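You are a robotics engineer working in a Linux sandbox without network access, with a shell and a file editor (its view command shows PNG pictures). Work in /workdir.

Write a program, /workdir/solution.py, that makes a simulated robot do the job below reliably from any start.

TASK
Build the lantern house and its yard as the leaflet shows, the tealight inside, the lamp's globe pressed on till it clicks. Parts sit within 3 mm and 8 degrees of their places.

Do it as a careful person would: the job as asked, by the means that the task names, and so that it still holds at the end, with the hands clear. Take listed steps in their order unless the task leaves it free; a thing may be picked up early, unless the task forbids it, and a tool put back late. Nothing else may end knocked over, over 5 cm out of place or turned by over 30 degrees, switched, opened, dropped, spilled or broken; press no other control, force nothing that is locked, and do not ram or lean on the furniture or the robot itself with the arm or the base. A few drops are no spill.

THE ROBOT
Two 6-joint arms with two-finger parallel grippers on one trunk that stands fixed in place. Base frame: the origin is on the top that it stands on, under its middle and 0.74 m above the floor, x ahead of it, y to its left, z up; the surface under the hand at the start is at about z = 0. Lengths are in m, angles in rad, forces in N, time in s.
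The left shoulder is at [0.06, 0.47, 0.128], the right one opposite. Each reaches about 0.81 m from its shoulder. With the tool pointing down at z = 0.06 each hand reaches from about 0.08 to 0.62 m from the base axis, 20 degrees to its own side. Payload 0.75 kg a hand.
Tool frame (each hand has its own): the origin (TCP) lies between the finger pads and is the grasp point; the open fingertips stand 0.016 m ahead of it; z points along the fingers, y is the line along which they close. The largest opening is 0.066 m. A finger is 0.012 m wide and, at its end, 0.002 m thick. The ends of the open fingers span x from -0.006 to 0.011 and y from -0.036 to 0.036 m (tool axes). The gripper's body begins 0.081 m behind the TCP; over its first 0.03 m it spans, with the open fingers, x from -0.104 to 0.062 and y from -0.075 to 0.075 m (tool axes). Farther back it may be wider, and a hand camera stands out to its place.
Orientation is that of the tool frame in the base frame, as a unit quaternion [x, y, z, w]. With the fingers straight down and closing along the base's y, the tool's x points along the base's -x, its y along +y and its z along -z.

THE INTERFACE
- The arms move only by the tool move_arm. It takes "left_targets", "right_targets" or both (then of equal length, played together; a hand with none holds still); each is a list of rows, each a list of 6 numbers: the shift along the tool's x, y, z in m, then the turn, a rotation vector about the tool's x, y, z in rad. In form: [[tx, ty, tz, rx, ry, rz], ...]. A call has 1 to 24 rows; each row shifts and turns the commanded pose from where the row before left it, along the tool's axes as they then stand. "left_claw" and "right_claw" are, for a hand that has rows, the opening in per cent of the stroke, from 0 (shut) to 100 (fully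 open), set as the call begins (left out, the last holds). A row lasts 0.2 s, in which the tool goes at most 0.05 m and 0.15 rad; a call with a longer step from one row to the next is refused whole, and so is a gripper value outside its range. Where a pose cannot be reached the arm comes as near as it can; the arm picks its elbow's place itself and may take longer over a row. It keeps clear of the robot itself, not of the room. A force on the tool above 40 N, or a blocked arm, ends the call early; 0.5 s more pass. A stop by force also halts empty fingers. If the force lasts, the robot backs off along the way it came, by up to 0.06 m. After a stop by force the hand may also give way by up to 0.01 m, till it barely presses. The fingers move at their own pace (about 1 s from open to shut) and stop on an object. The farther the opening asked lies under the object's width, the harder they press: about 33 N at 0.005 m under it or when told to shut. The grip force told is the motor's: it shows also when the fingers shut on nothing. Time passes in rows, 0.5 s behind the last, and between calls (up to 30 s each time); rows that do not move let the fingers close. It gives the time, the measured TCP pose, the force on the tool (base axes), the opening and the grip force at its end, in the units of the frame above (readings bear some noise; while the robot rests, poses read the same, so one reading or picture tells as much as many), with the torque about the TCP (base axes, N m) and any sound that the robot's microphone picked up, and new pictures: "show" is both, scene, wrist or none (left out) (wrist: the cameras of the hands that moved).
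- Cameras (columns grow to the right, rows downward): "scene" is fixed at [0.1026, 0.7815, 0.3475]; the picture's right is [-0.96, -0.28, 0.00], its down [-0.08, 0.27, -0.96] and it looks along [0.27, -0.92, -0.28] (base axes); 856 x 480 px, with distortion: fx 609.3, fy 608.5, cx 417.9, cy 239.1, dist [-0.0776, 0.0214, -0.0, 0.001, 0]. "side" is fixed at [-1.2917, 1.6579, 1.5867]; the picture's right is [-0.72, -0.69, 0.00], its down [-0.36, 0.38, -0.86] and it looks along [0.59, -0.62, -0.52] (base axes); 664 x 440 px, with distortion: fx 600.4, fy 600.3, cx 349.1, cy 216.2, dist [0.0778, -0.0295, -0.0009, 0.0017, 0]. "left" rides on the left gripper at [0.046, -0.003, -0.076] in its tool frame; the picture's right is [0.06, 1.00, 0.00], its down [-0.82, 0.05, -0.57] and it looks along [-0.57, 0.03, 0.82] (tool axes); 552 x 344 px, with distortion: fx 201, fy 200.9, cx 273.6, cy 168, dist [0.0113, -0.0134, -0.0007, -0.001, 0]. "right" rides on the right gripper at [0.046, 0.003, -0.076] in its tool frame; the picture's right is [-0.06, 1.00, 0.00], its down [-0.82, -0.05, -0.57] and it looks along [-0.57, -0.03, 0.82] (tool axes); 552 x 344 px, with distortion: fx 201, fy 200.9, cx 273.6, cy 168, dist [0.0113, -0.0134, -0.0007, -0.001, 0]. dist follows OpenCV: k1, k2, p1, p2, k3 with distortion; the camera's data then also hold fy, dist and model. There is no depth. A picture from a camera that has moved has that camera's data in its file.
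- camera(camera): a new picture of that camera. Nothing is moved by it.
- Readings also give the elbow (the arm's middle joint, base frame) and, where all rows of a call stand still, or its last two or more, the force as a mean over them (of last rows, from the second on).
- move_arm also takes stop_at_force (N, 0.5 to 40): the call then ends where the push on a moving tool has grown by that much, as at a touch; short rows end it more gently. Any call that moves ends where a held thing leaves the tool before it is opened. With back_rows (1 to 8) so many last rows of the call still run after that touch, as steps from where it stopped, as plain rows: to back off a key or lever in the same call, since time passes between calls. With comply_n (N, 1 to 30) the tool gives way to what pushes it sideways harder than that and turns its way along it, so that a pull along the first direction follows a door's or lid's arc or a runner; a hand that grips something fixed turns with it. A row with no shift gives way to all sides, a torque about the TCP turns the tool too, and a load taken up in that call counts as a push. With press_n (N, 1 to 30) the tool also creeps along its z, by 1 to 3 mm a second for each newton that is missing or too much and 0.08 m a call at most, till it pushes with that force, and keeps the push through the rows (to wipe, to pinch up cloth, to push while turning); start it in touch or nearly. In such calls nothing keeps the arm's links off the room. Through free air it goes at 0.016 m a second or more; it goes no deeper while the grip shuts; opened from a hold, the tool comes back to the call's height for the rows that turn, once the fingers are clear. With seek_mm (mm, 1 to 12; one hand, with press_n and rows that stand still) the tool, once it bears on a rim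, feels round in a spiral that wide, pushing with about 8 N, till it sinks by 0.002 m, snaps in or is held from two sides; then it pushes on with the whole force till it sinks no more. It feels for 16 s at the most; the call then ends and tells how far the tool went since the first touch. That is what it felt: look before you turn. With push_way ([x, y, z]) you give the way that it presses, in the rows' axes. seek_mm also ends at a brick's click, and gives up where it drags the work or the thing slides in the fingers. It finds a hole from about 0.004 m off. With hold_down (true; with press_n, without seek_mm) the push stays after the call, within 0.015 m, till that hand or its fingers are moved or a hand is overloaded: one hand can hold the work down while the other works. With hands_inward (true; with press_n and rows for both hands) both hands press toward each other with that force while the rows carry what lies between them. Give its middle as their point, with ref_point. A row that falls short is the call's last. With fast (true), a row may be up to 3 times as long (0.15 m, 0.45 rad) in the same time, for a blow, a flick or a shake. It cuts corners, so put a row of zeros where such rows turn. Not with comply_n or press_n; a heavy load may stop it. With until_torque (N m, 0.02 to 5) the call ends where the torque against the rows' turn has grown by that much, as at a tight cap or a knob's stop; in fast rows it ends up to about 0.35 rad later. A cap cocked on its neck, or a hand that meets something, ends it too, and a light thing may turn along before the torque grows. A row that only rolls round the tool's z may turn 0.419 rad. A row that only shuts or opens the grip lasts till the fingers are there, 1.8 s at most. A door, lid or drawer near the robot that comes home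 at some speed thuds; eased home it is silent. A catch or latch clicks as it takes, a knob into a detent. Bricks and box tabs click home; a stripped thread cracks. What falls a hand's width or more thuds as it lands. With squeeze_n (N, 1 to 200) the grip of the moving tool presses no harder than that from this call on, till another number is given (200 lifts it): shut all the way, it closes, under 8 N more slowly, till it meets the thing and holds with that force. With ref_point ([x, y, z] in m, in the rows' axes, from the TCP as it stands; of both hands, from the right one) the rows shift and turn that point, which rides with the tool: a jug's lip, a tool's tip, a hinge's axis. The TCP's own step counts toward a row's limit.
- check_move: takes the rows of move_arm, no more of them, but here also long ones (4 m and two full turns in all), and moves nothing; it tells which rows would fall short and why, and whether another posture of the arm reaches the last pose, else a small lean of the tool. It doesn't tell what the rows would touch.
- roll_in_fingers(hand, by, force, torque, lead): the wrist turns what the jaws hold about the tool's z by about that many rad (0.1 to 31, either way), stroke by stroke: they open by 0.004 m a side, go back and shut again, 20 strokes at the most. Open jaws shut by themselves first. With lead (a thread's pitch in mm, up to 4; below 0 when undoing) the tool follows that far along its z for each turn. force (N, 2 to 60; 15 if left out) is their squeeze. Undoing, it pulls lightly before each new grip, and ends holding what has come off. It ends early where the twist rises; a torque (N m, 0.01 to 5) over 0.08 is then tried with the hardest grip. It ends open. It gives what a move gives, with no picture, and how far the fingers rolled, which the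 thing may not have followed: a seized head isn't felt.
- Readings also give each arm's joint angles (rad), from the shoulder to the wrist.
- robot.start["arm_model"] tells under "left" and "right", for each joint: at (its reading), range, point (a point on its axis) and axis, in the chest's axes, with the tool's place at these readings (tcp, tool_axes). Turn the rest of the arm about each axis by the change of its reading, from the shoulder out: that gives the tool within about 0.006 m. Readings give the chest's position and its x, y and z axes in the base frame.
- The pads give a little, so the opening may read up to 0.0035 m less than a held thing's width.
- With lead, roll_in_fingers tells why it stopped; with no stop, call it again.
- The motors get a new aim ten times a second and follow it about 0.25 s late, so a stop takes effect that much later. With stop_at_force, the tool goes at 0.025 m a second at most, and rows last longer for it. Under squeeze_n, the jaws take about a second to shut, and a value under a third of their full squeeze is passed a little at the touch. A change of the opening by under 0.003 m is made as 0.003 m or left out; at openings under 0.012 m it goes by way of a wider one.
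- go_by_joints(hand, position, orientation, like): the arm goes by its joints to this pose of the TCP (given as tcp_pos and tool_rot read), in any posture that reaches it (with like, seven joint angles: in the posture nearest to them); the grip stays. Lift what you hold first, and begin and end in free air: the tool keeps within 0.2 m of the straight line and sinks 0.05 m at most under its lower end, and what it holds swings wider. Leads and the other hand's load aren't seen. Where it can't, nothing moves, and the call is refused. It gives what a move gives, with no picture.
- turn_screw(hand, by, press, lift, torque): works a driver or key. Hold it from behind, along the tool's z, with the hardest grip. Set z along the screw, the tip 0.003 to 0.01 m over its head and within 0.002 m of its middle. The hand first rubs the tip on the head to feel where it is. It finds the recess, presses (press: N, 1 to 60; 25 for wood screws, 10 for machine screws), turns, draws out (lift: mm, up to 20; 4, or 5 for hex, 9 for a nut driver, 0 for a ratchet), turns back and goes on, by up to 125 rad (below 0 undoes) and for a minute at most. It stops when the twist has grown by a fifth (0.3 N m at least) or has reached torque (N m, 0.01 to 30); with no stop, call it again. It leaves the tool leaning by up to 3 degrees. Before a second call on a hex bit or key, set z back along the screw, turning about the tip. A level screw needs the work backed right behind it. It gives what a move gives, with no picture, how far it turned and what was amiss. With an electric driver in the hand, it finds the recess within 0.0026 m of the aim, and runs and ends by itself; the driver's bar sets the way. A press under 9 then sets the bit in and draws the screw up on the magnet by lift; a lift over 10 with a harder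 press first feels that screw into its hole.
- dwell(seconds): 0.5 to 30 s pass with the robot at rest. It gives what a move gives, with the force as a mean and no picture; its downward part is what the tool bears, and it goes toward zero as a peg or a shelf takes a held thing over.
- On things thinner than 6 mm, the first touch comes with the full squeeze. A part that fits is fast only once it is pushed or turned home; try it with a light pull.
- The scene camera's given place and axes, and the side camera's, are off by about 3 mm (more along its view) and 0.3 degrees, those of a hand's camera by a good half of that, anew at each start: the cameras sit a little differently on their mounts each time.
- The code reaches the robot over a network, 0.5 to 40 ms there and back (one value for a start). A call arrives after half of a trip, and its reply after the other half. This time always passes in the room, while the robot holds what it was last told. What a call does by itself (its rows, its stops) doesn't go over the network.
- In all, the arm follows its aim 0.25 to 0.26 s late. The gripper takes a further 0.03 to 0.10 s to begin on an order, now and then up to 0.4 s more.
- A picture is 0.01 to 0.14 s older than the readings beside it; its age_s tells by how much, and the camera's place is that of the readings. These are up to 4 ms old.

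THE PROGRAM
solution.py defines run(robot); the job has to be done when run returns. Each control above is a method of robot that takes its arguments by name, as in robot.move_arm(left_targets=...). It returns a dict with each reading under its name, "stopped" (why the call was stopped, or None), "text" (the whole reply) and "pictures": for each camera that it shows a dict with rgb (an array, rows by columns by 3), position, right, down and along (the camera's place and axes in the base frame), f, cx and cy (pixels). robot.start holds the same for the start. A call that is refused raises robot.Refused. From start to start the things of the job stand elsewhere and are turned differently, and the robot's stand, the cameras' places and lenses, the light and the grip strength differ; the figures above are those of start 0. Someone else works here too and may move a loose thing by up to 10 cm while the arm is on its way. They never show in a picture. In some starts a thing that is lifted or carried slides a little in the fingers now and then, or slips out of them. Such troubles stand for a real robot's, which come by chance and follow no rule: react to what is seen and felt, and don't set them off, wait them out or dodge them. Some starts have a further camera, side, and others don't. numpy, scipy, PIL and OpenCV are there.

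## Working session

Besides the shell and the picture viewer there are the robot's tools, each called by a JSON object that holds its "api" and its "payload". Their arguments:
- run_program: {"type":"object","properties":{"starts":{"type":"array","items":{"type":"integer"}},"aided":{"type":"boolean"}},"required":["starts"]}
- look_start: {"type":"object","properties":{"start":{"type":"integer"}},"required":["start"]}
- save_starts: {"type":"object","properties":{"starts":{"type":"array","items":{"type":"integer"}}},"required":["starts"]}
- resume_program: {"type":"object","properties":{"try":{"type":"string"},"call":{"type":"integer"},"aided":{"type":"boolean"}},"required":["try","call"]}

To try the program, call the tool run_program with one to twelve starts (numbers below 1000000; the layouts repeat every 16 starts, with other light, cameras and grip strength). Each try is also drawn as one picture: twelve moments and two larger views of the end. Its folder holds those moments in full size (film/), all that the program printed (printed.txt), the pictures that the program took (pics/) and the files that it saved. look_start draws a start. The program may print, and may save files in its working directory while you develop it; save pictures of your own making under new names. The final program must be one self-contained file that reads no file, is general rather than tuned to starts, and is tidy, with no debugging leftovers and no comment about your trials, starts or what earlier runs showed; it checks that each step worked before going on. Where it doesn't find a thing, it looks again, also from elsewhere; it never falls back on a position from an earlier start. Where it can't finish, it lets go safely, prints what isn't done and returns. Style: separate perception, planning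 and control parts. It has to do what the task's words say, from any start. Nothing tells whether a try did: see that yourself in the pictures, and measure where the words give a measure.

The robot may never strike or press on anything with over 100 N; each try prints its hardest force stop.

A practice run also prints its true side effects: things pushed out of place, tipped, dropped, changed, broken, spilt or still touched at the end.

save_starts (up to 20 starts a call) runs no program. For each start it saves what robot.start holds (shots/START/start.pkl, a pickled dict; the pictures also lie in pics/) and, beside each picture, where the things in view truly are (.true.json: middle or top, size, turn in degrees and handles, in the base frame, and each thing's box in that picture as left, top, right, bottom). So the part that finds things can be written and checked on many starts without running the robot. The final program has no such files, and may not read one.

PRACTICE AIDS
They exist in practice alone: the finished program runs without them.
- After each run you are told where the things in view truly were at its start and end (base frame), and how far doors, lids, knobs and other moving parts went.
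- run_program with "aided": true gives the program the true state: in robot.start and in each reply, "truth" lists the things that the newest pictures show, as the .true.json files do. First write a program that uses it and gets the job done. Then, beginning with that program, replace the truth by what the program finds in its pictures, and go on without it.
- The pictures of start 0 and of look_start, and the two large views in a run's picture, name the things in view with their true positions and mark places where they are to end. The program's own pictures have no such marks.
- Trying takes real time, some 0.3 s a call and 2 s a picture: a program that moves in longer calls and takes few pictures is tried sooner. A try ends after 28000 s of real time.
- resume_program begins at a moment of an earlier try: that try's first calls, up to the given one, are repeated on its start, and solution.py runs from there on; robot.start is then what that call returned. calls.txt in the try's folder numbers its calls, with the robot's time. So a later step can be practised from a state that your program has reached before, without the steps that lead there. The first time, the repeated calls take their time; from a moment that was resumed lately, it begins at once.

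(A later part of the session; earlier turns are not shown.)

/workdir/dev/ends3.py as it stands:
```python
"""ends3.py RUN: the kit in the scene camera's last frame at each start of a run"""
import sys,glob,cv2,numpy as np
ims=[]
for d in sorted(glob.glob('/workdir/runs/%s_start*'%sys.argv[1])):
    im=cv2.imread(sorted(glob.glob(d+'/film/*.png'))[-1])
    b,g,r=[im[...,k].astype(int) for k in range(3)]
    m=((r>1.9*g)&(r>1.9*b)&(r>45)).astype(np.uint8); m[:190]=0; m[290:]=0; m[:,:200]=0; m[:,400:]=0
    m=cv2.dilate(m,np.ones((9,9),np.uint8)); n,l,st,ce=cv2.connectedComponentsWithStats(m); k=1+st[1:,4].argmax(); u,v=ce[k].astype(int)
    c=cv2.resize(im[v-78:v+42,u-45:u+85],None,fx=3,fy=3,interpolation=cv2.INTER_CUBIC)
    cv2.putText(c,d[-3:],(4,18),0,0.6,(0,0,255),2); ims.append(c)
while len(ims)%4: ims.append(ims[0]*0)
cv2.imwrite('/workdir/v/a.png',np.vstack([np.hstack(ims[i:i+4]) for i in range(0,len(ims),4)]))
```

{"api": "run_program", "payload": {"starts": [209,210,215,216,218,220,224,227,228,235,238,239]}}

```text
start 209: the program ran to its end; ended at 1379 s after 636 calls; force stops 0; side effects: none; picture: runs/042_start209/film.png
truly, at the start (base frame, m): battery tealight middle [0.225, -0.2, 0.027], turned -103.0 degrees; door wall middle [0.264, 0.286, 0.041], turned -90.0 degrees; two window wall middle [0.332, 0.286, 0.041], turned -90.0 degrees; short wall middle [0.4, 0.286, 0.041], turned -90.0 degrees; short wall middle [0.468, 0.286, 0.041], turned -90.0 degrees; picket fence middle [0.264, 0.176, 0.031], turned -90.0 degrees; picket fence middle [0.332, 0.176, 0.031], turned -90.0 degrees; picket fence middle [0.4, 0.176, 0.031], turned -90.0 degrees; tabbed fir half middle [0.334, -0.249, 0.052], turned -90.0 degrees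; pointed fir half middle [0.334, -0.354, 0.049], turned -90.0 degrees; tabbed fir half middle [0.402, -0.249, 0.052], turned -90.0 degrees; pointed fir half middle [0.402, -0.354, 0.049], turned -90.0 degrees; tabbed fir half middle [0.47, -0.249, 0.052], turned -90.0 degrees; pointed fir half middle [0.47, -0.354, 0.049], turned -90.0 degrees; lamp post middle [0.254, -0.294, 0.052], turned -90.0 degrees; snowy roof middle [0.175, 0.017, 0.039], turned 160.0 degrees
truly, at the end (base frame, m): battery tealight middle [0.453, -0.034, 0.043], turned 50.0 degrees; door wall middle [0.422, -0.034, 0.057], turned 90.0 degrees; two window wall middle [0.486, -0.034, 0.057], turned 90.0 degrees; short wall middle [0.454, -0.074, 0.057], turned -180.0 degrees; short wall middle [0.454, 0.006, 0.057], turned 0.0 degrees; picket fence middle [0.352, 0.058, 0.035], turned -90.0 degrees; picket fence middle [0.352, 0.0, 0.035], turned 90.0 degrees; picket fence middle [0.398, 0.082, 0.035], turned 0.0 degrees; tabbed fir half middle [0.467, 0.061, 0.056], turned -90.0 degrees; pointed fir half middle [0.467, 0.06, 0.065], turned 0.0 degrees; tabbed fir half middle [0.467, -0.129, 0.056], turned 89.0 degrees; pointed fir half middle [0.467, -0.129, 0.065], turned -1.0 degrees; tabbed fir half middle [0.381, -0.129, 0.056], turned -90.0 degrees; pointed fir half middle [0.381, -0.129, 0.065], turned 179.0 degrees; lamp post middle [0.364, -0.066, 0.056], turned 105.0 degrees; snowy roof middle [0.454, -0.034, 0.115], turned -90.0 degrees
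The lantern house and its yard are built.

start 210: the program ran to its end; ended at 1380 s after 636 calls; force stops 0; side effects: none; picture: runs/042_start210/film.png
truly, at the start (base frame, m): battery tealight middle [0.12, -0.183, 0.018], turned 74.0 degrees; door wall middle [0.264, 0.286, 0.041], turned -90.0 degrees; two window wall middle [0.332, 0.286, 0.041], turned -90.0 degrees; short wall middle [0.4, 0.286, 0.041], turned -90.0 degrees; short wall middle [0.468, 0.286, 0.041], turned -90.0 degrees; picket fence middle [0.264, 0.176, 0.031], turned -90.0 degrees; picket fence middle [0.332, 0.176, 0.031], turned -90.0 degrees; picket fence middle [0.4, 0.176, 0.031], turned -90.0 degrees; tabbed fir half middle [0.335, -0.249, 0.052], turned -90.0 degrees; pointed fir half middle [0.334, -0.354, 0.049], turned -90.0 degrees; tabbed fir half middle [0.403, -0.249, 0.052], turned -90.0 degrees; pointed fir half middle [0.402, -0.354, 0.049], turned -90.0 degrees; tabbed fir half middle [0.471, -0.249, 0.052], turned -90.0 degrees; pointed fir half middle [0.47, -0.354, 0.049], turned -90.0 degrees; lamp post middle [0.254, -0.294, 0.052], turned -90.0 degrees; snowy roof middle [0.257, -0.028, 0.042], turned 70.0 degrees
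truly, at the end (base frame, m): battery tealight middle [0.454, -0.033, 0.043], turned -143.0 degrees; door wall middle [0.422, -0.034, 0.057], turned 90.0 degrees; two window wall middle [0.486, -0.033, 0.057], turned 90.0 degrees; short wall middle [0.454, -0.073, 0.057], turned -180.0 degrees; short wall middle [0.454, 0.007, 0.057], turned 0.0 degrees; picket fence middle [0.351, 0.059, 0.035], turned -90.0 degrees; picket fence middle [0.352, 0.001, 0.035], turned 90.0 degrees; picket fence middle [0.397, 0.083, 0.035], turned 0.0 degrees; tabbed fir half middle [0.467, 0.062, 0.056], turned 90.0 degrees; pointed fir half middle [0.466, 0.062, 0.065], turned 0.0 degrees; tabbed fir half middle [0.467, -0.128, 0.056], turned 90.0 degrees; pointed fir half middle [0.467, -0.128, 0.065], turned 0.0 degrees; tabbed fir half middle [0.382, -0.128, 0.056], turned -90.0 degrees; pointed fir half middle [0.382, -0.129, 0.065], turned 0.0 degrees; lamp post middle [0.364, -0.065, 0.056], turned 62.0 degrees; snowy roof middle [0.454, -0.034, 0.115], turned -89.0 degrees
The lantern house and its yard are built.

start 215: the program ran to its end; ended at 1276 s after 602 calls; force stops 0; side effects: none; picture: runs/042_start215/film.png
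truly, at the start (base frame, m): battery tealight middle [0.276, -0.24, 0.027], turned -108.0 degrees; door wall middle [0.264, 0.286, 0.041], turned -90.0 degrees; two window wall middle [0.332, 0.286, 0.041], turned -90.0 degrees; short wall middle [0.4, 0.286, 0.041], turned -90.0 degrees; short wall middle [0.468, 0.286, 0.041], turned -90.0 degrees; picket fence middle [0.264, 0.176, 0.031], turned -90.0 degrees; picket fence middle [0.332, 0.176, 0.031], turned -90.0 degrees; picket fence middle [0.4, 0.176, 0.031], turned -90.0 degrees; tabbed fir half middle [0.335, -0.249, 0.052], turned -90.0 degrees; pointed fir half middle [0.334, -0.354, 0.049], turned -90.0 degrees; tabbed fir half middle [0.403, -0.249, 0.052], turned -90.0 degrees; pointed fir half middle [0.402, -0.354, 0.049], turned -90.0 degrees; tabbed fir half middle [0.471, -0.249, 0.052], turned -90.0 degrees; pointed fir half middle [0.47, -0.354, 0.049], turned -90.0 degrees; lamp post middle [0.254, -0.294, 0.052], turned -90.0 degrees; snowy roof middle [0.223, -0.017, 0.042], turned -86.0 degrees
truly, at the end (base frame, m): battery tealight middle [0.454, -0.034, 0.043], turned -47.0 degrees; door wall middle [0.422, -0.034, 0.057], turned 90.0 degrees; two window wall middle [0.486, -0.033, 0.057], turned 90.0 degrees; short wall middle [0.454, -0.073, 0.057], turned -180.0 degrees; short wall middle [0.454, 0.006, 0.057], turned 0.0 degrees; picket fence middle [0.352, 0.059, 0.035], turned -90.0 degrees; picket fence middle [0.352, 0.0, 0.035], turned 90.0 degrees; picket fence middle [0.398, 0.082, 0.035], turned 0.0 degrees; tabbed fir half middle [0.467, 0.062, 0.056], turned 90.0 degrees; pointed fir half middle [0.467, 0.062, 0.065], turned -1.0 degrees; tabbed fir half middle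 [0.467, -0.129, 0.056], turned 90.0 degrees; pointed fir half middle [0.467, -0.129, 0.065], turned 0.0 degrees; tabbed fir half middle [0.382, -0.128, 0.056], turned -91.0 degrees; pointed fir half middle [0.382, -0.128, 0.065], turned -1.0 degrees; lamp post middle [0.364, -0.066, 0.056], turned 61.0 degrees; snowy roof middle [0.455, -0.034, 0.115], turned -90.0 degrees
The lantern house and its yard are built.

start 216: the program ran to its end; ended at 1730 s after 767 calls; force stops 0; side effects: none; picture: runs/042_start216/film.png
truly, at the start (base frame, m): battery tealight middle [0.225, -0.197, 0.027], turned 50.0 degrees; door wall middle [0.264, 0.286, 0.041], turned -90.0 degrees; two window wall middle [0.332, 0.286, 0.041], turned -90.0 degrees; short wall middle [0.4, 0.286, 0.041], turned -90.0 degrees; short wall middle [0.468, 0.286, 0.041], turned -90.0 degrees; picket fence middle [0.264, 0.176, 0.031], turned -90.0 degrees; picket fence middle [0.332, 0.176, 0.031], turned -90.0 degrees; picket fence middle [0.4, 0.176, 0.031], turned -90.0 degrees; tabbed fir half middle [0.335, -0.249, 0.052], turned -90.0 degrees; pointed fir half middle [0.334, -0.354, 0.049], turned -90.0 degrees; tabbed fir half middle [0.403, -0.249, 0.052], turned -90.0 degrees; pointed fir half middle [0.402, -0.354, 0.049], turned -90.0 degrees; tabbed fir half middle [0.471, -0.249, 0.052], turned -90.0 degrees; pointed fir half middle [0.47, -0.354, 0.049], turned -90.0 degrees; lamp post middle [0.254, -0.294, 0.052], turned -90.0 degrees; snowy roof middle [0.25, 0.042, 0.042], turned 47.0 degrees
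truly, at the end (base frame, m): battery tealight middle [0.454, -0.033, 0.043], turned -156.0 degrees; door wall middle [0.422, -0.034, 0.057], turned 90.0 degrees; two window wall middle [0.486, -0.033, 0.057], turned 90.0 degrees; short wall middle [0.454, -0.073, 0.057], turned -180.0 degrees; short wall middle [0.454, 0.007, 0.057], turned -180.0 degrees; picket fence middle [0.352, 0.059, 0.035], turned -90.0 degrees; picket fence middle [0.352, 0.0, 0.035], turned 90.0 degrees; picket fence middle [0.398, 0.083, 0.035], turned 0.0 degrees; tabbed fir half middle [0.466, 0.062, 0.056], turned -90.0 degrees; pointed fir half middle [0.467, 0.062, 0.065], turned 0.0 degrees; tabbed fir half middle [0.467, -0.128, 0.056], turned -90.0 degrees; pointed fir half middle [0.467, -0.128, 0.065], turned 0.0 degrees; tabbed fir half middle [0.382, -0.129, 0.056], turned -90.0 degrees; pointed fir half middle [0.382, -0.129, 0.065], turned -177.0 degrees; lamp post middle [0.364, -0.066, 0.056], turned 52.0 degrees; snowy roof middle [0.454, -0.033, 0.115], turned -89.0 degrees
Setback: the wall 4 does not seem to be where it was.
Setback: the globe did not go in.
The lantern house and its yard are built.

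start 218: the program ran to its end; ended at 1315 s after 618 calls; force stops 0; side effects: none; picture: runs/042_start218/film.png
truly, at the start (base frame, m): battery tealight middle [0.217, -0.206, 0.027], turned -117.0 degrees; door wall middle [0.264, 0.286, 0.041], turned -90.0 degrees; two window wall middle [0.332, 0.286, 0.041], turned -90.0 degrees; short wall middle [0.4, 0.286, 0.041], turned -90.0 degrees; short wall middle [0.468, 0.286, 0.041], turned -90.0 degrees; picket fence middle [0.264, 0.176, 0.031], turned -90.0 degrees; picket fence middle [0.332, 0.176, 0.031], turned -90.0 degrees; picket fence middle [0.4, 0.176, 0.031], turned -90.0 degrees; tabbed fir half middle [0.334, -0.249, 0.052], turned -90.0 degrees; pointed fir half middle [0.334, -0.354, 0.049], turned -90.0 degrees; tabbed fir half middle [0.402, -0.249, 0.052], turned -90.0 degrees; pointed fir half middle [0.402, -0.354, 0.049], turned -90.0 degrees; tabbed fir half middle [0.47, -0.249, 0.052], turned -90.0 degrees; pointed fir half middle [0.47, -0.354, 0.049], turned -90.0 degrees; lamp post middle [0.254, -0.294, 0.052], turned -90.0 degrees; snowy roof middle [0.192, 0.07, 0.041], turned -29.0 degrees
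truly, at the end (base frame, m): battery tealight middle [0.454, -0.033, 0.043], turned 153.0 degrees; door wall middle [0.422, -0.034, 0.057], turned 90.0 degrees; two window wall middle [0.486, -0.033, 0.057], turned 90.0 degrees; short wall middle [0.454, -0.074, 0.057], turned -180.0 degrees; short wall middle [0.454, 0.006, 0.057], turned 0.0 degrees; picket fence middle [0.352, 0.058, 0.035], turned -90.0 degrees; picket fence middle [0.352, 0.0, 0.035], turned 90.0 degrees; picket fence middle [0.398, 0.083, 0.035], turned 0.0 degrees; tabbed fir half middle [0.467, 0.061, 0.056], turned -89.0 degrees; pointed fir half middle [0.467, 0.061, 0.065], turned 1.0 degrees; tabbed fir half middle [0.467, -0.129, 0.056], turned 90.0 degrees; pointed fir half middle [0.467, -0.129, 0.065], turned 0.0 degrees; tabbed fir half middle [0.382, -0.129, 0.056], turned -90.0 degrees; pointed fir half middle [0.382, -0.128, 0.065], turned 180.0 degrees; lamp post middle [0.364, -0.066, 0.056], turned 45.0 degrees; snowy roof middle [0.454, -0.034, 0.115], turned -90.0 degrees
Setback: the wall 4 does not seem to be where it was.
The lantern house and its yard are built.

start 220: the program ran to its end; ended at 1467 s after 673 calls; force stops 0; side effects: none; picture: runs/042_start220/film.png
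truly, at the start (base frame, m): battery tealight middle [0.28, -0.177, 0.027], turned -26.0 degrees; door wall middle [0.264, 0.286, 0.041], turned -90.0 degrees; two window wall middle [0.332, 0.286, 0.041], turned -90.0 degrees; short wall middle [0.4, 0.286, 0.041], turned -90.0 degrees; short wall middle [0.468, 0.286, 0.041], turned -90.0 degrees; picket fence middle [0.264, 0.176, 0.031], turned -90.0 degrees; picket fence middle [0.332, 0.176, 0.031], turned -90.0 degrees; picket fence middle [0.4, 0.176, 0.031], turned -90.0 degrees; tabbed fir half middle [0.334, -0.249, 0.052], turned -90.0 degrees; pointed fir half middle [0.334, -0.354, 0.049], turned -90.0 degrees; tabbed fir half middle [0.402, -0.249, 0.052], turned -90.0 degrees; pointed fir half middle [0.402, -0.354, 0.049], turned -90.0 degrees; tabbed fir half middle [0.47, -0.249, 0.052], turned -90.0 degrees; pointed fir half middle [0.47, -0.354, 0.049], turned -90.0 degrees; lamp post middle [0.254, -0.294, 0.052], turned -90.0 degrees; snowy roof middle [0.166, -0.108, 0.038], turned 179.0 degrees
truly, at the end (base frame, m): battery tealight middle [0.455, -0.033, 0.043], turned -102.0 degrees; door wall middle [0.423, -0.033, 0.057], turned 90.0 degrees; two window wall middle [0.486, -0.033, 0.057], turned 90.0 degrees; short wall middle [0.454, -0.073, 0.057], turned -180.0 degrees; short wall middle [0.454, 0.007, 0.057], turned 0.0 degrees; picket fence middle [0.352, 0.059, 0.035], turned -90.0 degrees; picket fence middle [0.352, 0.0, 0.035], turned -90.0 degrees; picket fence middle [0.398, 0.083, 0.035], turned 0.0 degrees; tabbed fir half middle [0.467, 0.061, 0.056], turned -90.0 degrees; pointed fir half middle [0.467, 0.061, 0.065], turned -180.0 degrees; tabbed fir half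 middle [0.468, -0.129, 0.056], turned 90.0 degrees; pointed fir half middle [0.468, -0.128, 0.065], turned 0.0 degrees; tabbed fir half middle [0.382, -0.128, 0.056], turned -90.0 degrees; pointed fir half middle [0.383, -0.128, 0.065], turned -180.0 degrees; lamp post middle [0.364, -0.066, 0.056], turned 46.0 degrees; snowy roof middle [0.455, -0.034, 0.115], turned -90.0 degrees
Setback: the pointed fir half 1 has slid too far in the fingers.
The lantern house and its yard are built.

start 224: the program ran to its end; ended at 1489 s after 684 calls; force stops 0; side effects: none; picture: runs/042_start224/film.png
truly, at the start (base frame, m): battery tealight middle [0.277, -0.23, 0.027], turned -68.0 degrees; door wall middle [0.264, 0.286, 0.041], turned -90.0 degrees; two window wall middle [0.332, 0.286, 0.041], turned -90.0 degrees; short wall middle [0.4, 0.286, 0.041], turned -90.0 degrees; short wall middle [0.468, 0.286, 0.041], turned -90.0 degrees; picket fence middle [0.264, 0.176, 0.031], turned -90.0 degrees; picket fence middle [0.332, 0.176, 0.031], turned -90.0 degrees; picket fence middle [0.4, 0.176, 0.031], turned -90.0 degrees; tabbed fir half middle [0.334, -0.249, 0.052], turned -90.0 degrees; pointed fir half middle [0.334, -0.354, 0.049], turned -90.0 degrees; tabbed fir half middle [0.402, -0.249, 0.052], turned -90.0 degrees; pointed fir half middle [0.402, -0.354, 0.049], turned -90.0 degrees; tabbed fir half middle [0.47, -0.249, 0.052], turned -90.0 degrees; pointed fir half middle [0.47, -0.354, 0.049], turned -90.0 degrees; lamp post middle [0.254, -0.294, 0.052], turned -90.0 degrees; snowy roof middle [0.129, -0.15, 0.033], turned 173.0 degrees
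truly, at the end (base frame, m): battery tealight middle [0.454, -0.034, 0.043], turned 78.0 degrees; door wall middle [0.422, -0.034, 0.057], turned 90.0 degrees; two window wall middle [0.486, -0.034, 0.057], turned 90.0 degrees; short wall middle [0.454, -0.074, 0.057], turned 180.0 degrees; short wall middle [0.454, 0.006, 0.057], turned 0.0 degrees; picket fence middle [0.352, 0.058, 0.035], turned -90.0 degrees; picket fence middle [0.352, 0.0, 0.035], turned 90.0 degrees; picket fence middle [0.398, 0.082, 0.035], turned 0.0 degrees; tabbed fir half middle [0.467, 0.061, 0.056], turned -90.0 degrees; pointed fir half middle [0.467, 0.061, 0.065], turned 0.0 degrees; tabbed fir half middle [0.467, -0.129, 0.056], turned 90.0 degrees; pointed fir half middle [0.467, -0.129, 0.065], turned 0.0 degrees; tabbed fir half middle [0.382, -0.129, 0.056], turned -91.0 degrees; pointed fir half middle [0.382, -0.129, 0.065], turned 179.0 degrees; lamp post middle [0.364, -0.066, 0.056], turned 30.0 degrees; snowy roof middle [0.454, -0.033, 0.115], turned -91.0 degrees
Setback: the right arm was stopped: stopped in row 11 (right hand): the held thing left the tool; the commanded pose is now the measured one.
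The lantern house and its yard are built.

start 227: the program ran to its end; ended at 1374 s after 649 calls; force stops 0; side effects: none; picture: runs/042_start227/film.png
truly, at the start (base frame, m): battery tealight middle [0.031, -0.14, 0.018], turned 52.0 degrees; door wall middle [0.214, 0.336, 0.041], turned -90.0 degrees; two window wall middle [0.282, 0.336, 0.041], turned -90.0 degrees; short wall middle [0.35, 0.336, 0.041], turned -90.0 degrees; short wall middle [0.418, 0.336, 0.041], turned -90.0 degrees; picket fence middle [0.214, 0.226, 0.031], turned -90.0 degrees; picket fence middle [0.282, 0.226, 0.031], turned -90.0 degrees; picket fence middle [0.35, 0.226, 0.031], turned -90.0 degrees; tabbed fir half middle [0.285, -0.199, 0.052], turned -90.0 degrees; pointed fir half middle [0.284, -0.304, 0.049], turned -90.0 degrees; tabbed fir half middle [0.353, -0.199, 0.052], turned -90.0 degrees; pointed fir half middle [0.352, -0.304, 0.049], turned -90.0 degrees; tabbed fir half middle [0.421, -0.199, 0.052], turned -90.0 degrees; pointed fir half middle [0.42, -0.304, 0.049], turned -90.0 degrees; lamp post middle [0.204, -0.244, 0.052], turned -90.0 degrees; snowy roof middle [0.183, 0.095, 0.042], turned 16.0 degrees
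truly, at the end (base frame, m): battery tealight middle [0.404, 0.016, 0.043], turned 168.0 degrees; door wall middle [0.372, 0.016, 0.057], turned 90.0 degrees; two window wall middle [0.436, 0.016, 0.057], turned 90.0 degrees; short wall middle [0.404, -0.024, 0.057], turned -180.0 degrees; short wall middle [0.404, 0.056, 0.057], turned -180.0 degrees; picket fence middle [0.302, 0.108, 0.035], turned -90.0 degrees; picket fence middle [0.302, 0.05, 0.035], turned -90.0 degrees; picket fence middle [0.348, 0.132, 0.035], turned -180.0 degrees; tabbed fir half middle [0.417, 0.111, 0.056], turned -90.0 degrees; pointed fir half middle [0.417, 0.111, 0.065], turned 180.0 degrees; tabbed fir half middle [0.417, -0.079, 0.056], turned 90.0 degrees; pointed fir half middle [0.417, -0.079, 0.065], turned 0.0 degrees; tabbed fir half middle [0.332, -0.079, 0.056], turned -89.0 degrees; pointed fir half middle [0.332, -0.079, 0.065], turned 1.0 degrees; lamp post middle [0.314, -0.016, 0.056], turned 46.0 degrees; snowy roof middle [0.405, 0.016, 0.115], turned -90.0 degrees
The lantern house and its yard are built.

start 228: the program ran to its end; ended at 1398 s after 647 calls; force stops 0; side effects: none; picture: runs/042_start228/film.png
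truly, at the start (base frame, m): battery tealight middle [0.061, -0.21, 0.018], turned 71.0 degrees; door wall middle [0.214, 0.286, 0.041], turned -90.0 degrees; two window wall middle [0.282, 0.286, 0.041], turned -90.0 degrees; short wall middle [0.35, 0.286, 0.041], turned -90.0 degrees; short wall middle [0.418, 0.286, 0.041], turned -90.0 degrees; picket fence middle [0.214, 0.176, 0.031], turned -90.0 degrees; picket fence middle [0.282, 0.176, 0.031], turned -90.0 degrees; picket fence middle [0.35, 0.176, 0.031], turned -90.0 degrees; tabbed fir half middle [0.284, -0.249, 0.052], turned -90.0 degrees; pointed fir half middle [0.284, -0.354, 0.049], turned -90.0 degrees; tabbed fir half middle [0.352, -0.249, 0.052], turned -90.0 degrees; pointed fir half middle [0.352, -0.354, 0.049], turned -90.0 degrees; tabbed fir half middle [0.42, -0.249, 0.052], turned -90.0 degrees; pointed fir half middle [0.42, -0.354, 0.049], turned -90.0 degrees; lamp post middle [0.204, -0.294, 0.052], turned -90.0 degrees; snowy roof middle [0.117, 0.062, 0.038], turned -76.0 degrees
truly, at the end (base frame, m): battery tealight middle [0.405, -0.033, 0.043], turned -157.0 degrees; door wall middle [0.373, -0.034, 0.057], turned 90.0 degrees; two window wall middle [0.437, -0.034, 0.057], turned 90.0 degrees; short wall middle [0.405, -0.074, 0.057], turned 180.0 degrees; short wall middle [0.405, 0.006, 0.057], turned 180.0 degrees; picket fence middle [0.303, 0.058, 0.035], turned -90.0 degrees; picket fence middle [0.302, 0.0, 0.035], turned -90.0 degrees; picket fence middle [0.349, 0.082, 0.035], turned -180.0 degrees; tabbed fir half middle [0.418, 0.061, 0.056], turned 90.0 degrees; pointed fir half middle [0.418, 0.061, 0.065], turned -1.0 degrees; tabbed fir half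 middle [0.417, -0.129, 0.056], turned 90.0 degrees; pointed fir half middle [0.418, -0.129, 0.065], turned 0.0 degrees; tabbed fir half middle [0.333, -0.129, 0.056], turned -90.0 degrees; pointed fir half middle [0.333, -0.129, 0.065], turned 1.0 degrees; lamp post middle [0.315, -0.066, 0.056], turned 77.0 degrees; snowy roof middle [0.405, -0.035, 0.115], turned -90.0 degrees
The lantern house and its yard are built.

start 235: the program ran to its end; ended at 1721 s after 779 calls; force stops 0; side effects: none; picture: runs/042_start235/film.png
truly, at the start (base frame, m): battery tealight middle [0.139, -0.189, 0.024], turned -63.0 degrees; door wall middle [0.214, 0.336, 0.041], turned -90.0 degrees; two window wall middle [0.282, 0.336, 0.041], turned -90.0 degrees; short wall middle [0.35, 0.336, 0.041], turned -90.0 degrees; short wall middle [0.418, 0.336, 0.041], turned -90.0 degrees; picket fence middle [0.214, 0.226, 0.031], turned -90.0 degrees; picket fence middle [0.282, 0.226, 0.031], turned -90.0 degrees; picket fence middle [0.35, 0.226, 0.031], turned -90.0 degrees; tabbed fir half middle [0.284, -0.199, 0.052], turned -90.0 degrees; pointed fir half middle [0.284, -0.304, 0.049], turned -90.0 degrees; tabbed fir half middle [0.352, -0.199, 0.052], turned -90.0 degrees; pointed fir half middle [0.352, -0.304, 0.049], turned -90.0 degrees; tabbed fir half middle [0.42, -0.199, 0.052], turned -90.0 degrees; pointed fir half middle [0.42, -0.304, 0.049], turned -90.0 degrees; lamp post middle [0.204, -0.244, 0.052], turned -90.0 degrees; snowy roof middle [0.197, 0.022, 0.042], turned 93.0 degrees
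truly, at the end (base frame, m): battery tealight middle [0.404, 0.017, 0.043], turned -150.0 degrees; door wall middle [0.372, 0.016, 0.057], turned 90.0 degrees; two window wall middle [0.436, 0.016, 0.057], turned 90.0 degrees; short wall middle [0.404, -0.024, 0.057], turned -180.0 degrees; short wall middle [0.405, 0.056, 0.057], turned -180.0 degrees; picket fence middle [0.302, 0.108, 0.035], turned -90.0 degrees; picket fence middle [0.302, 0.05, 0.035], turned -90.0 degrees; picket fence middle [0.348, 0.132, 0.035], turned -180.0 degrees; tabbed fir half middle [0.417, 0.111, 0.056], turned -90.0 degrees; pointed fir half middle [0.417, 0.112, 0.065], turned -180.0 degrees; tabbed fir half middle [0.417, -0.078, 0.056], turned 90.0 degrees; pointed fir half middle [0.417, -0.078, 0.065], turned 0.0 degrees; tabbed fir half middle [0.332, -0.079, 0.056], turned -90.0 degrees; pointed fir half middle [0.332, -0.079, 0.065], turned 0.0 degrees; lamp post middle [0.314, -0.016, 0.056], turned -15.0 degrees; snowy roof middle [0.405, 0.016, 0.115], turned -89.0 degrees
Setback: the right arm was stopped: out of reach.
Setback: the left arm was stopped: stopped in row 5 (left hand): the held thing left the tool; the commanded pose is now the measured one.
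The lantern house and its yard are built.

start 238: the program ran to its end; ended at 1509 s after 680 calls; force stops 0; side effects: none; picture: runs/042_start238/film.png
truly, at the start (base frame, m): battery tealight middle [0.189, -0.287, 0.023], turned 85.0 degrees; door wall middle [0.264, 0.236, 0.041], turned -90.0 degrees; two window wall middle [0.332, 0.236, 0.041], turned -90.0 degrees; short wall middle [0.4, 0.236, 0.041], turned -90.0 degrees; short wall middle [0.468, 0.236, 0.041], turned -90.0 degrees; picket fence middle [0.264, 0.126, 0.031], turned -90.0 degrees; picket fence middle [0.332, 0.126, 0.031], turned -90.0 degrees; picket fence middle [0.4, 0.126, 0.031], turned -90.0 degrees; tabbed fir half middle [0.334, -0.299, 0.052], turned -90.0 degrees; pointed fir half middle [0.334, -0.404, 0.049], turned -90.0 degrees; tabbed fir half middle [0.402, -0.299, 0.052], turned -90.0 degrees; pointed fir half middle [0.402, -0.404, 0.049], turned -90.0 degrees; tabbed fir half middle [0.47, -0.299, 0.052], turned -90.0 degrees; pointed fir half middle [0.47, -0.404, 0.049], turned -90.0 degrees; lamp post middle [0.254, -0.344, 0.052], turned -90.0 degrees; snowy roof middle [0.167, 0.002, 0.038], turned 58.0 degrees
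truly, at the end (base frame, m): battery tealight middle [0.454, -0.084, 0.043], turned -10.0 degrees; door wall middle [0.422, -0.083, 0.057], turned 90.0 degrees; two window wall middle [0.486, -0.083, 0.057], turned 90.0 degrees; short wall middle [0.454, -0.123, 0.057], turned 0.0 degrees; short wall middle [0.453, -0.044, 0.057], turned -180.0 degrees; picket fence middle [0.351, 0.008, 0.035], turned -90.0 degrees; picket fence middle [0.352, -0.05, 0.035], turned 90.0 degrees; picket fence middle [0.398, 0.032, 0.035], turned 0.0 degrees; tabbed fir half middle [0.466, 0.012, 0.056], turned 90.0 degrees; pointed fir half middle [0.466, 0.012, 0.065], turned 0.0 degrees; tabbed fir half middle [0.467, -0.179, 0.056], turned 90.0 degrees; pointed fir half middle [0.467, -0.179, 0.065], turned 0.0 degrees; tabbed fir half middle [0.382, -0.179, 0.056], turned -88.0 degrees; pointed fir half middle [0.382, -0.178, 0.065], turned 2.0 degrees; lamp post middle [0.364, -0.116, 0.056], turned 16.0 degrees; snowy roof middle [0.454, -0.084, 0.115], turned -90.0 degrees
Setback: the wall 4 does not seem to be where it was.
The lantern house and its yard are built.

start 239: the program ran to its end; ended at 1544 s after 702 calls; force stops 0; side effects: none; picture: runs/042_start239/film.png
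truly, at the start (base frame, m): battery tealight middle [0.241, -0.28, 0.027], turned -112.0 degrees; door wall middle [0.264, 0.236, 0.041], turned -90.0 degrees; two window wall middle [0.332, 0.236, 0.041], turned -90.0 degrees; short wall middle [0.4, 0.236, 0.041], turned -90.0 degrees; short wall middle [0.468, 0.236, 0.041], turned -90.0 degrees; picket fence middle [0.264, 0.126, 0.031], turned -90.0 degrees; picket fence middle [0.332, 0.126, 0.031], turned -90.0 degrees; picket fence middle [0.4, 0.126, 0.031], turned -90.0 degrees; tabbed fir half middle [0.335, -0.299, 0.052], turned -90.0 degrees; pointed fir half middle [0.334, -0.404, 0.049], turned -90.0 degrees; tabbed fir half middle [0.403, -0.299, 0.052], turned -90.0 degrees; pointed fir half middle [0.402, -0.404, 0.049], turned -90.0 degrees; tabbed fir half middle [0.471, -0.299, 0.052], turned -90.0 degrees; pointed fir half middle [0.47, -0.404, 0.049], turned -90.0 degrees; lamp post middle [0.254, -0.344, 0.052], turned -90.0 degrees; snowy roof middle [0.237, -0.021, 0.042], turned 111.0 degrees
truly, at the end (base frame, m): battery tealight middle [0.454, -0.083, 0.043], turned 75.0 degrees; door wall middle [0.422, -0.083, 0.057], turned 90.0 degrees; two window wall middle [0.486, -0.083, 0.057], turned 90.0 degrees; short wall middle [0.454, -0.123, 0.057], turned 0.0 degrees; short wall middle [0.454, -0.044, 0.057], turned -180.0 degrees; picket fence middle [0.351, 0.008, 0.035], turned -90.0 degrees; picket fence middle [0.352, -0.05, 0.035], turned 90.0 degrees; picket fence middle [0.398, 0.032, 0.035], turned 0.0 degrees; tabbed fir half middle [0.467, 0.011, 0.056], turned 91.0 degrees; pointed fir half middle [0.467, 0.012, 0.065], turned 1.0 degrees; tabbed fir half middle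 [0.467, -0.179, 0.056], turned 90.0 degrees; pointed fir half middle [0.467, -0.179, 0.065], turned 0.0 degrees; tabbed fir half middle [0.382, -0.179, 0.056], turned -90.0 degrees; pointed fir half middle [0.382, -0.179, 0.065], turned 1.0 degrees; lamp post middle [0.364, -0.116, 0.056], turned -1.0 degrees; snowy roof middle [0.454, -0.083, 0.115], turned -90.0 degrees
The lantern house and its yard are built.
```

```bash
cd /workdir; python3 dev/ends3.py 042; for s in 224 235; do echo == $s; grep -n -v "move_arm$" runs/042_start$s/calls.txt | head; done; cmp solution.py runs/042_start239/solution.py && echo same
```

```text
== 224
== 235
same
```

View /workdir/v/a.png

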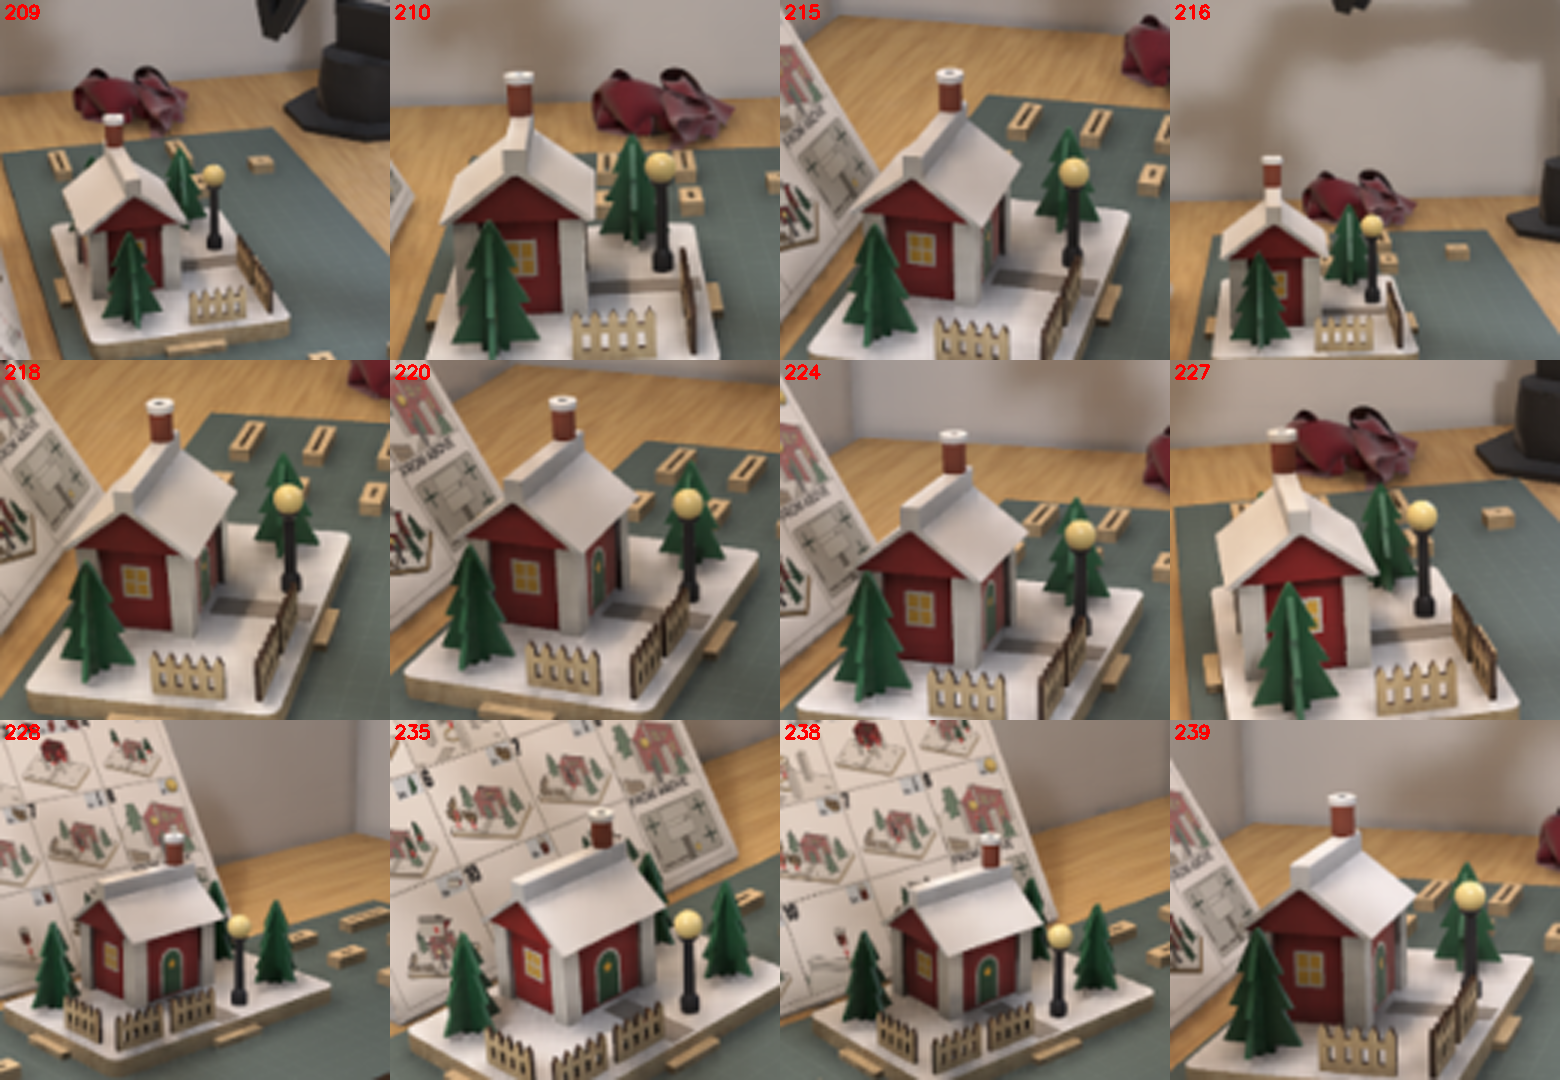

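```bash
cd /workdir/dev; cat ../runs/042_start224/pics/$(ls ../runs/042_start224/pics | tail -2 | head -1) | head -c 700; echo; sed -n '/^class Picture/,/    def pixels/p' p3_vision.py; python3 - <<'E'
import glob,cv2,numpy as np
for s,o in (('224','a'),('235','b')):
    fs=sorted(glob.glob('/workdir/runs/042_start%s/pics/*.png'%s),key=lambda f:int(f.split('/')[-1].split('_')[0]))
    ims=[]
    for f in fs:
        im=cv2.imread(f)
        if im.shape[1]!=552: continue
        c=cv2.resize(im[:260,106:446],(130,100),interpolation=cv2.INTER_AREA); cv2.putText(c,f.split('/')[-1][:5],(2,12),0,0.42,(0,255,255),1); ims.append(c)
    while len(ims)%14: ims.append(ims[0]*0)
    cv2.imwrite('/workdir/v/%s.png'%o,np.vstack([np.hstack(ims[i:i+14]) for i in range(0,len(ims),14)]))
E
```

```text
{"position": [0.3121, -0.1971, 0.1819], "right": [-0.9007, 0.4229, -0.0998], "down": [0.0187, 0.2672, 0.9635], "along": [0.4341, 0.8658, -0.2486], "f": 201.0, "cx": 273.6, "cy": 168.0, "fy": 200.9, "dist": [0.0113, -0.0134, -0.0007, -0.001, 0], "model": "radial", "age_s": 0.046}
class Picture:
    """A camera's picture and lens. The camera's frame is x right, y down, z along its view."""

    def __init__(self, data):
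        self.rgb = np.asarray(data["rgb"], np.float32)
        self.light = 255 * (self.rgb / 255) ** GAMMA
        self.height, self.width = self.rgb.shape[:2]
        self.f = float(data["f"])
        self.lens = np.array([[self.f, 0, data["cx"]], [0, data.get("fy", self.f), data["cy"]], [0, 0, 1]])
        self.distortion = np.array(data.get("dist", np.zeros(5)), float)
        axes = np.array([data["right"], data["down"], data["along"]], float).T
        self.told = pose(np.array(data["position"]) * 1000, Rotation.from_matrix(axes).as_matrix())
        corners = self.flat([(0, 0), (self.width, 0), (0, self.height), (self.width, self.height)])
        self.extent = np.abs(corners).max(0) * 1.05

    def pixels(self, flat):
```

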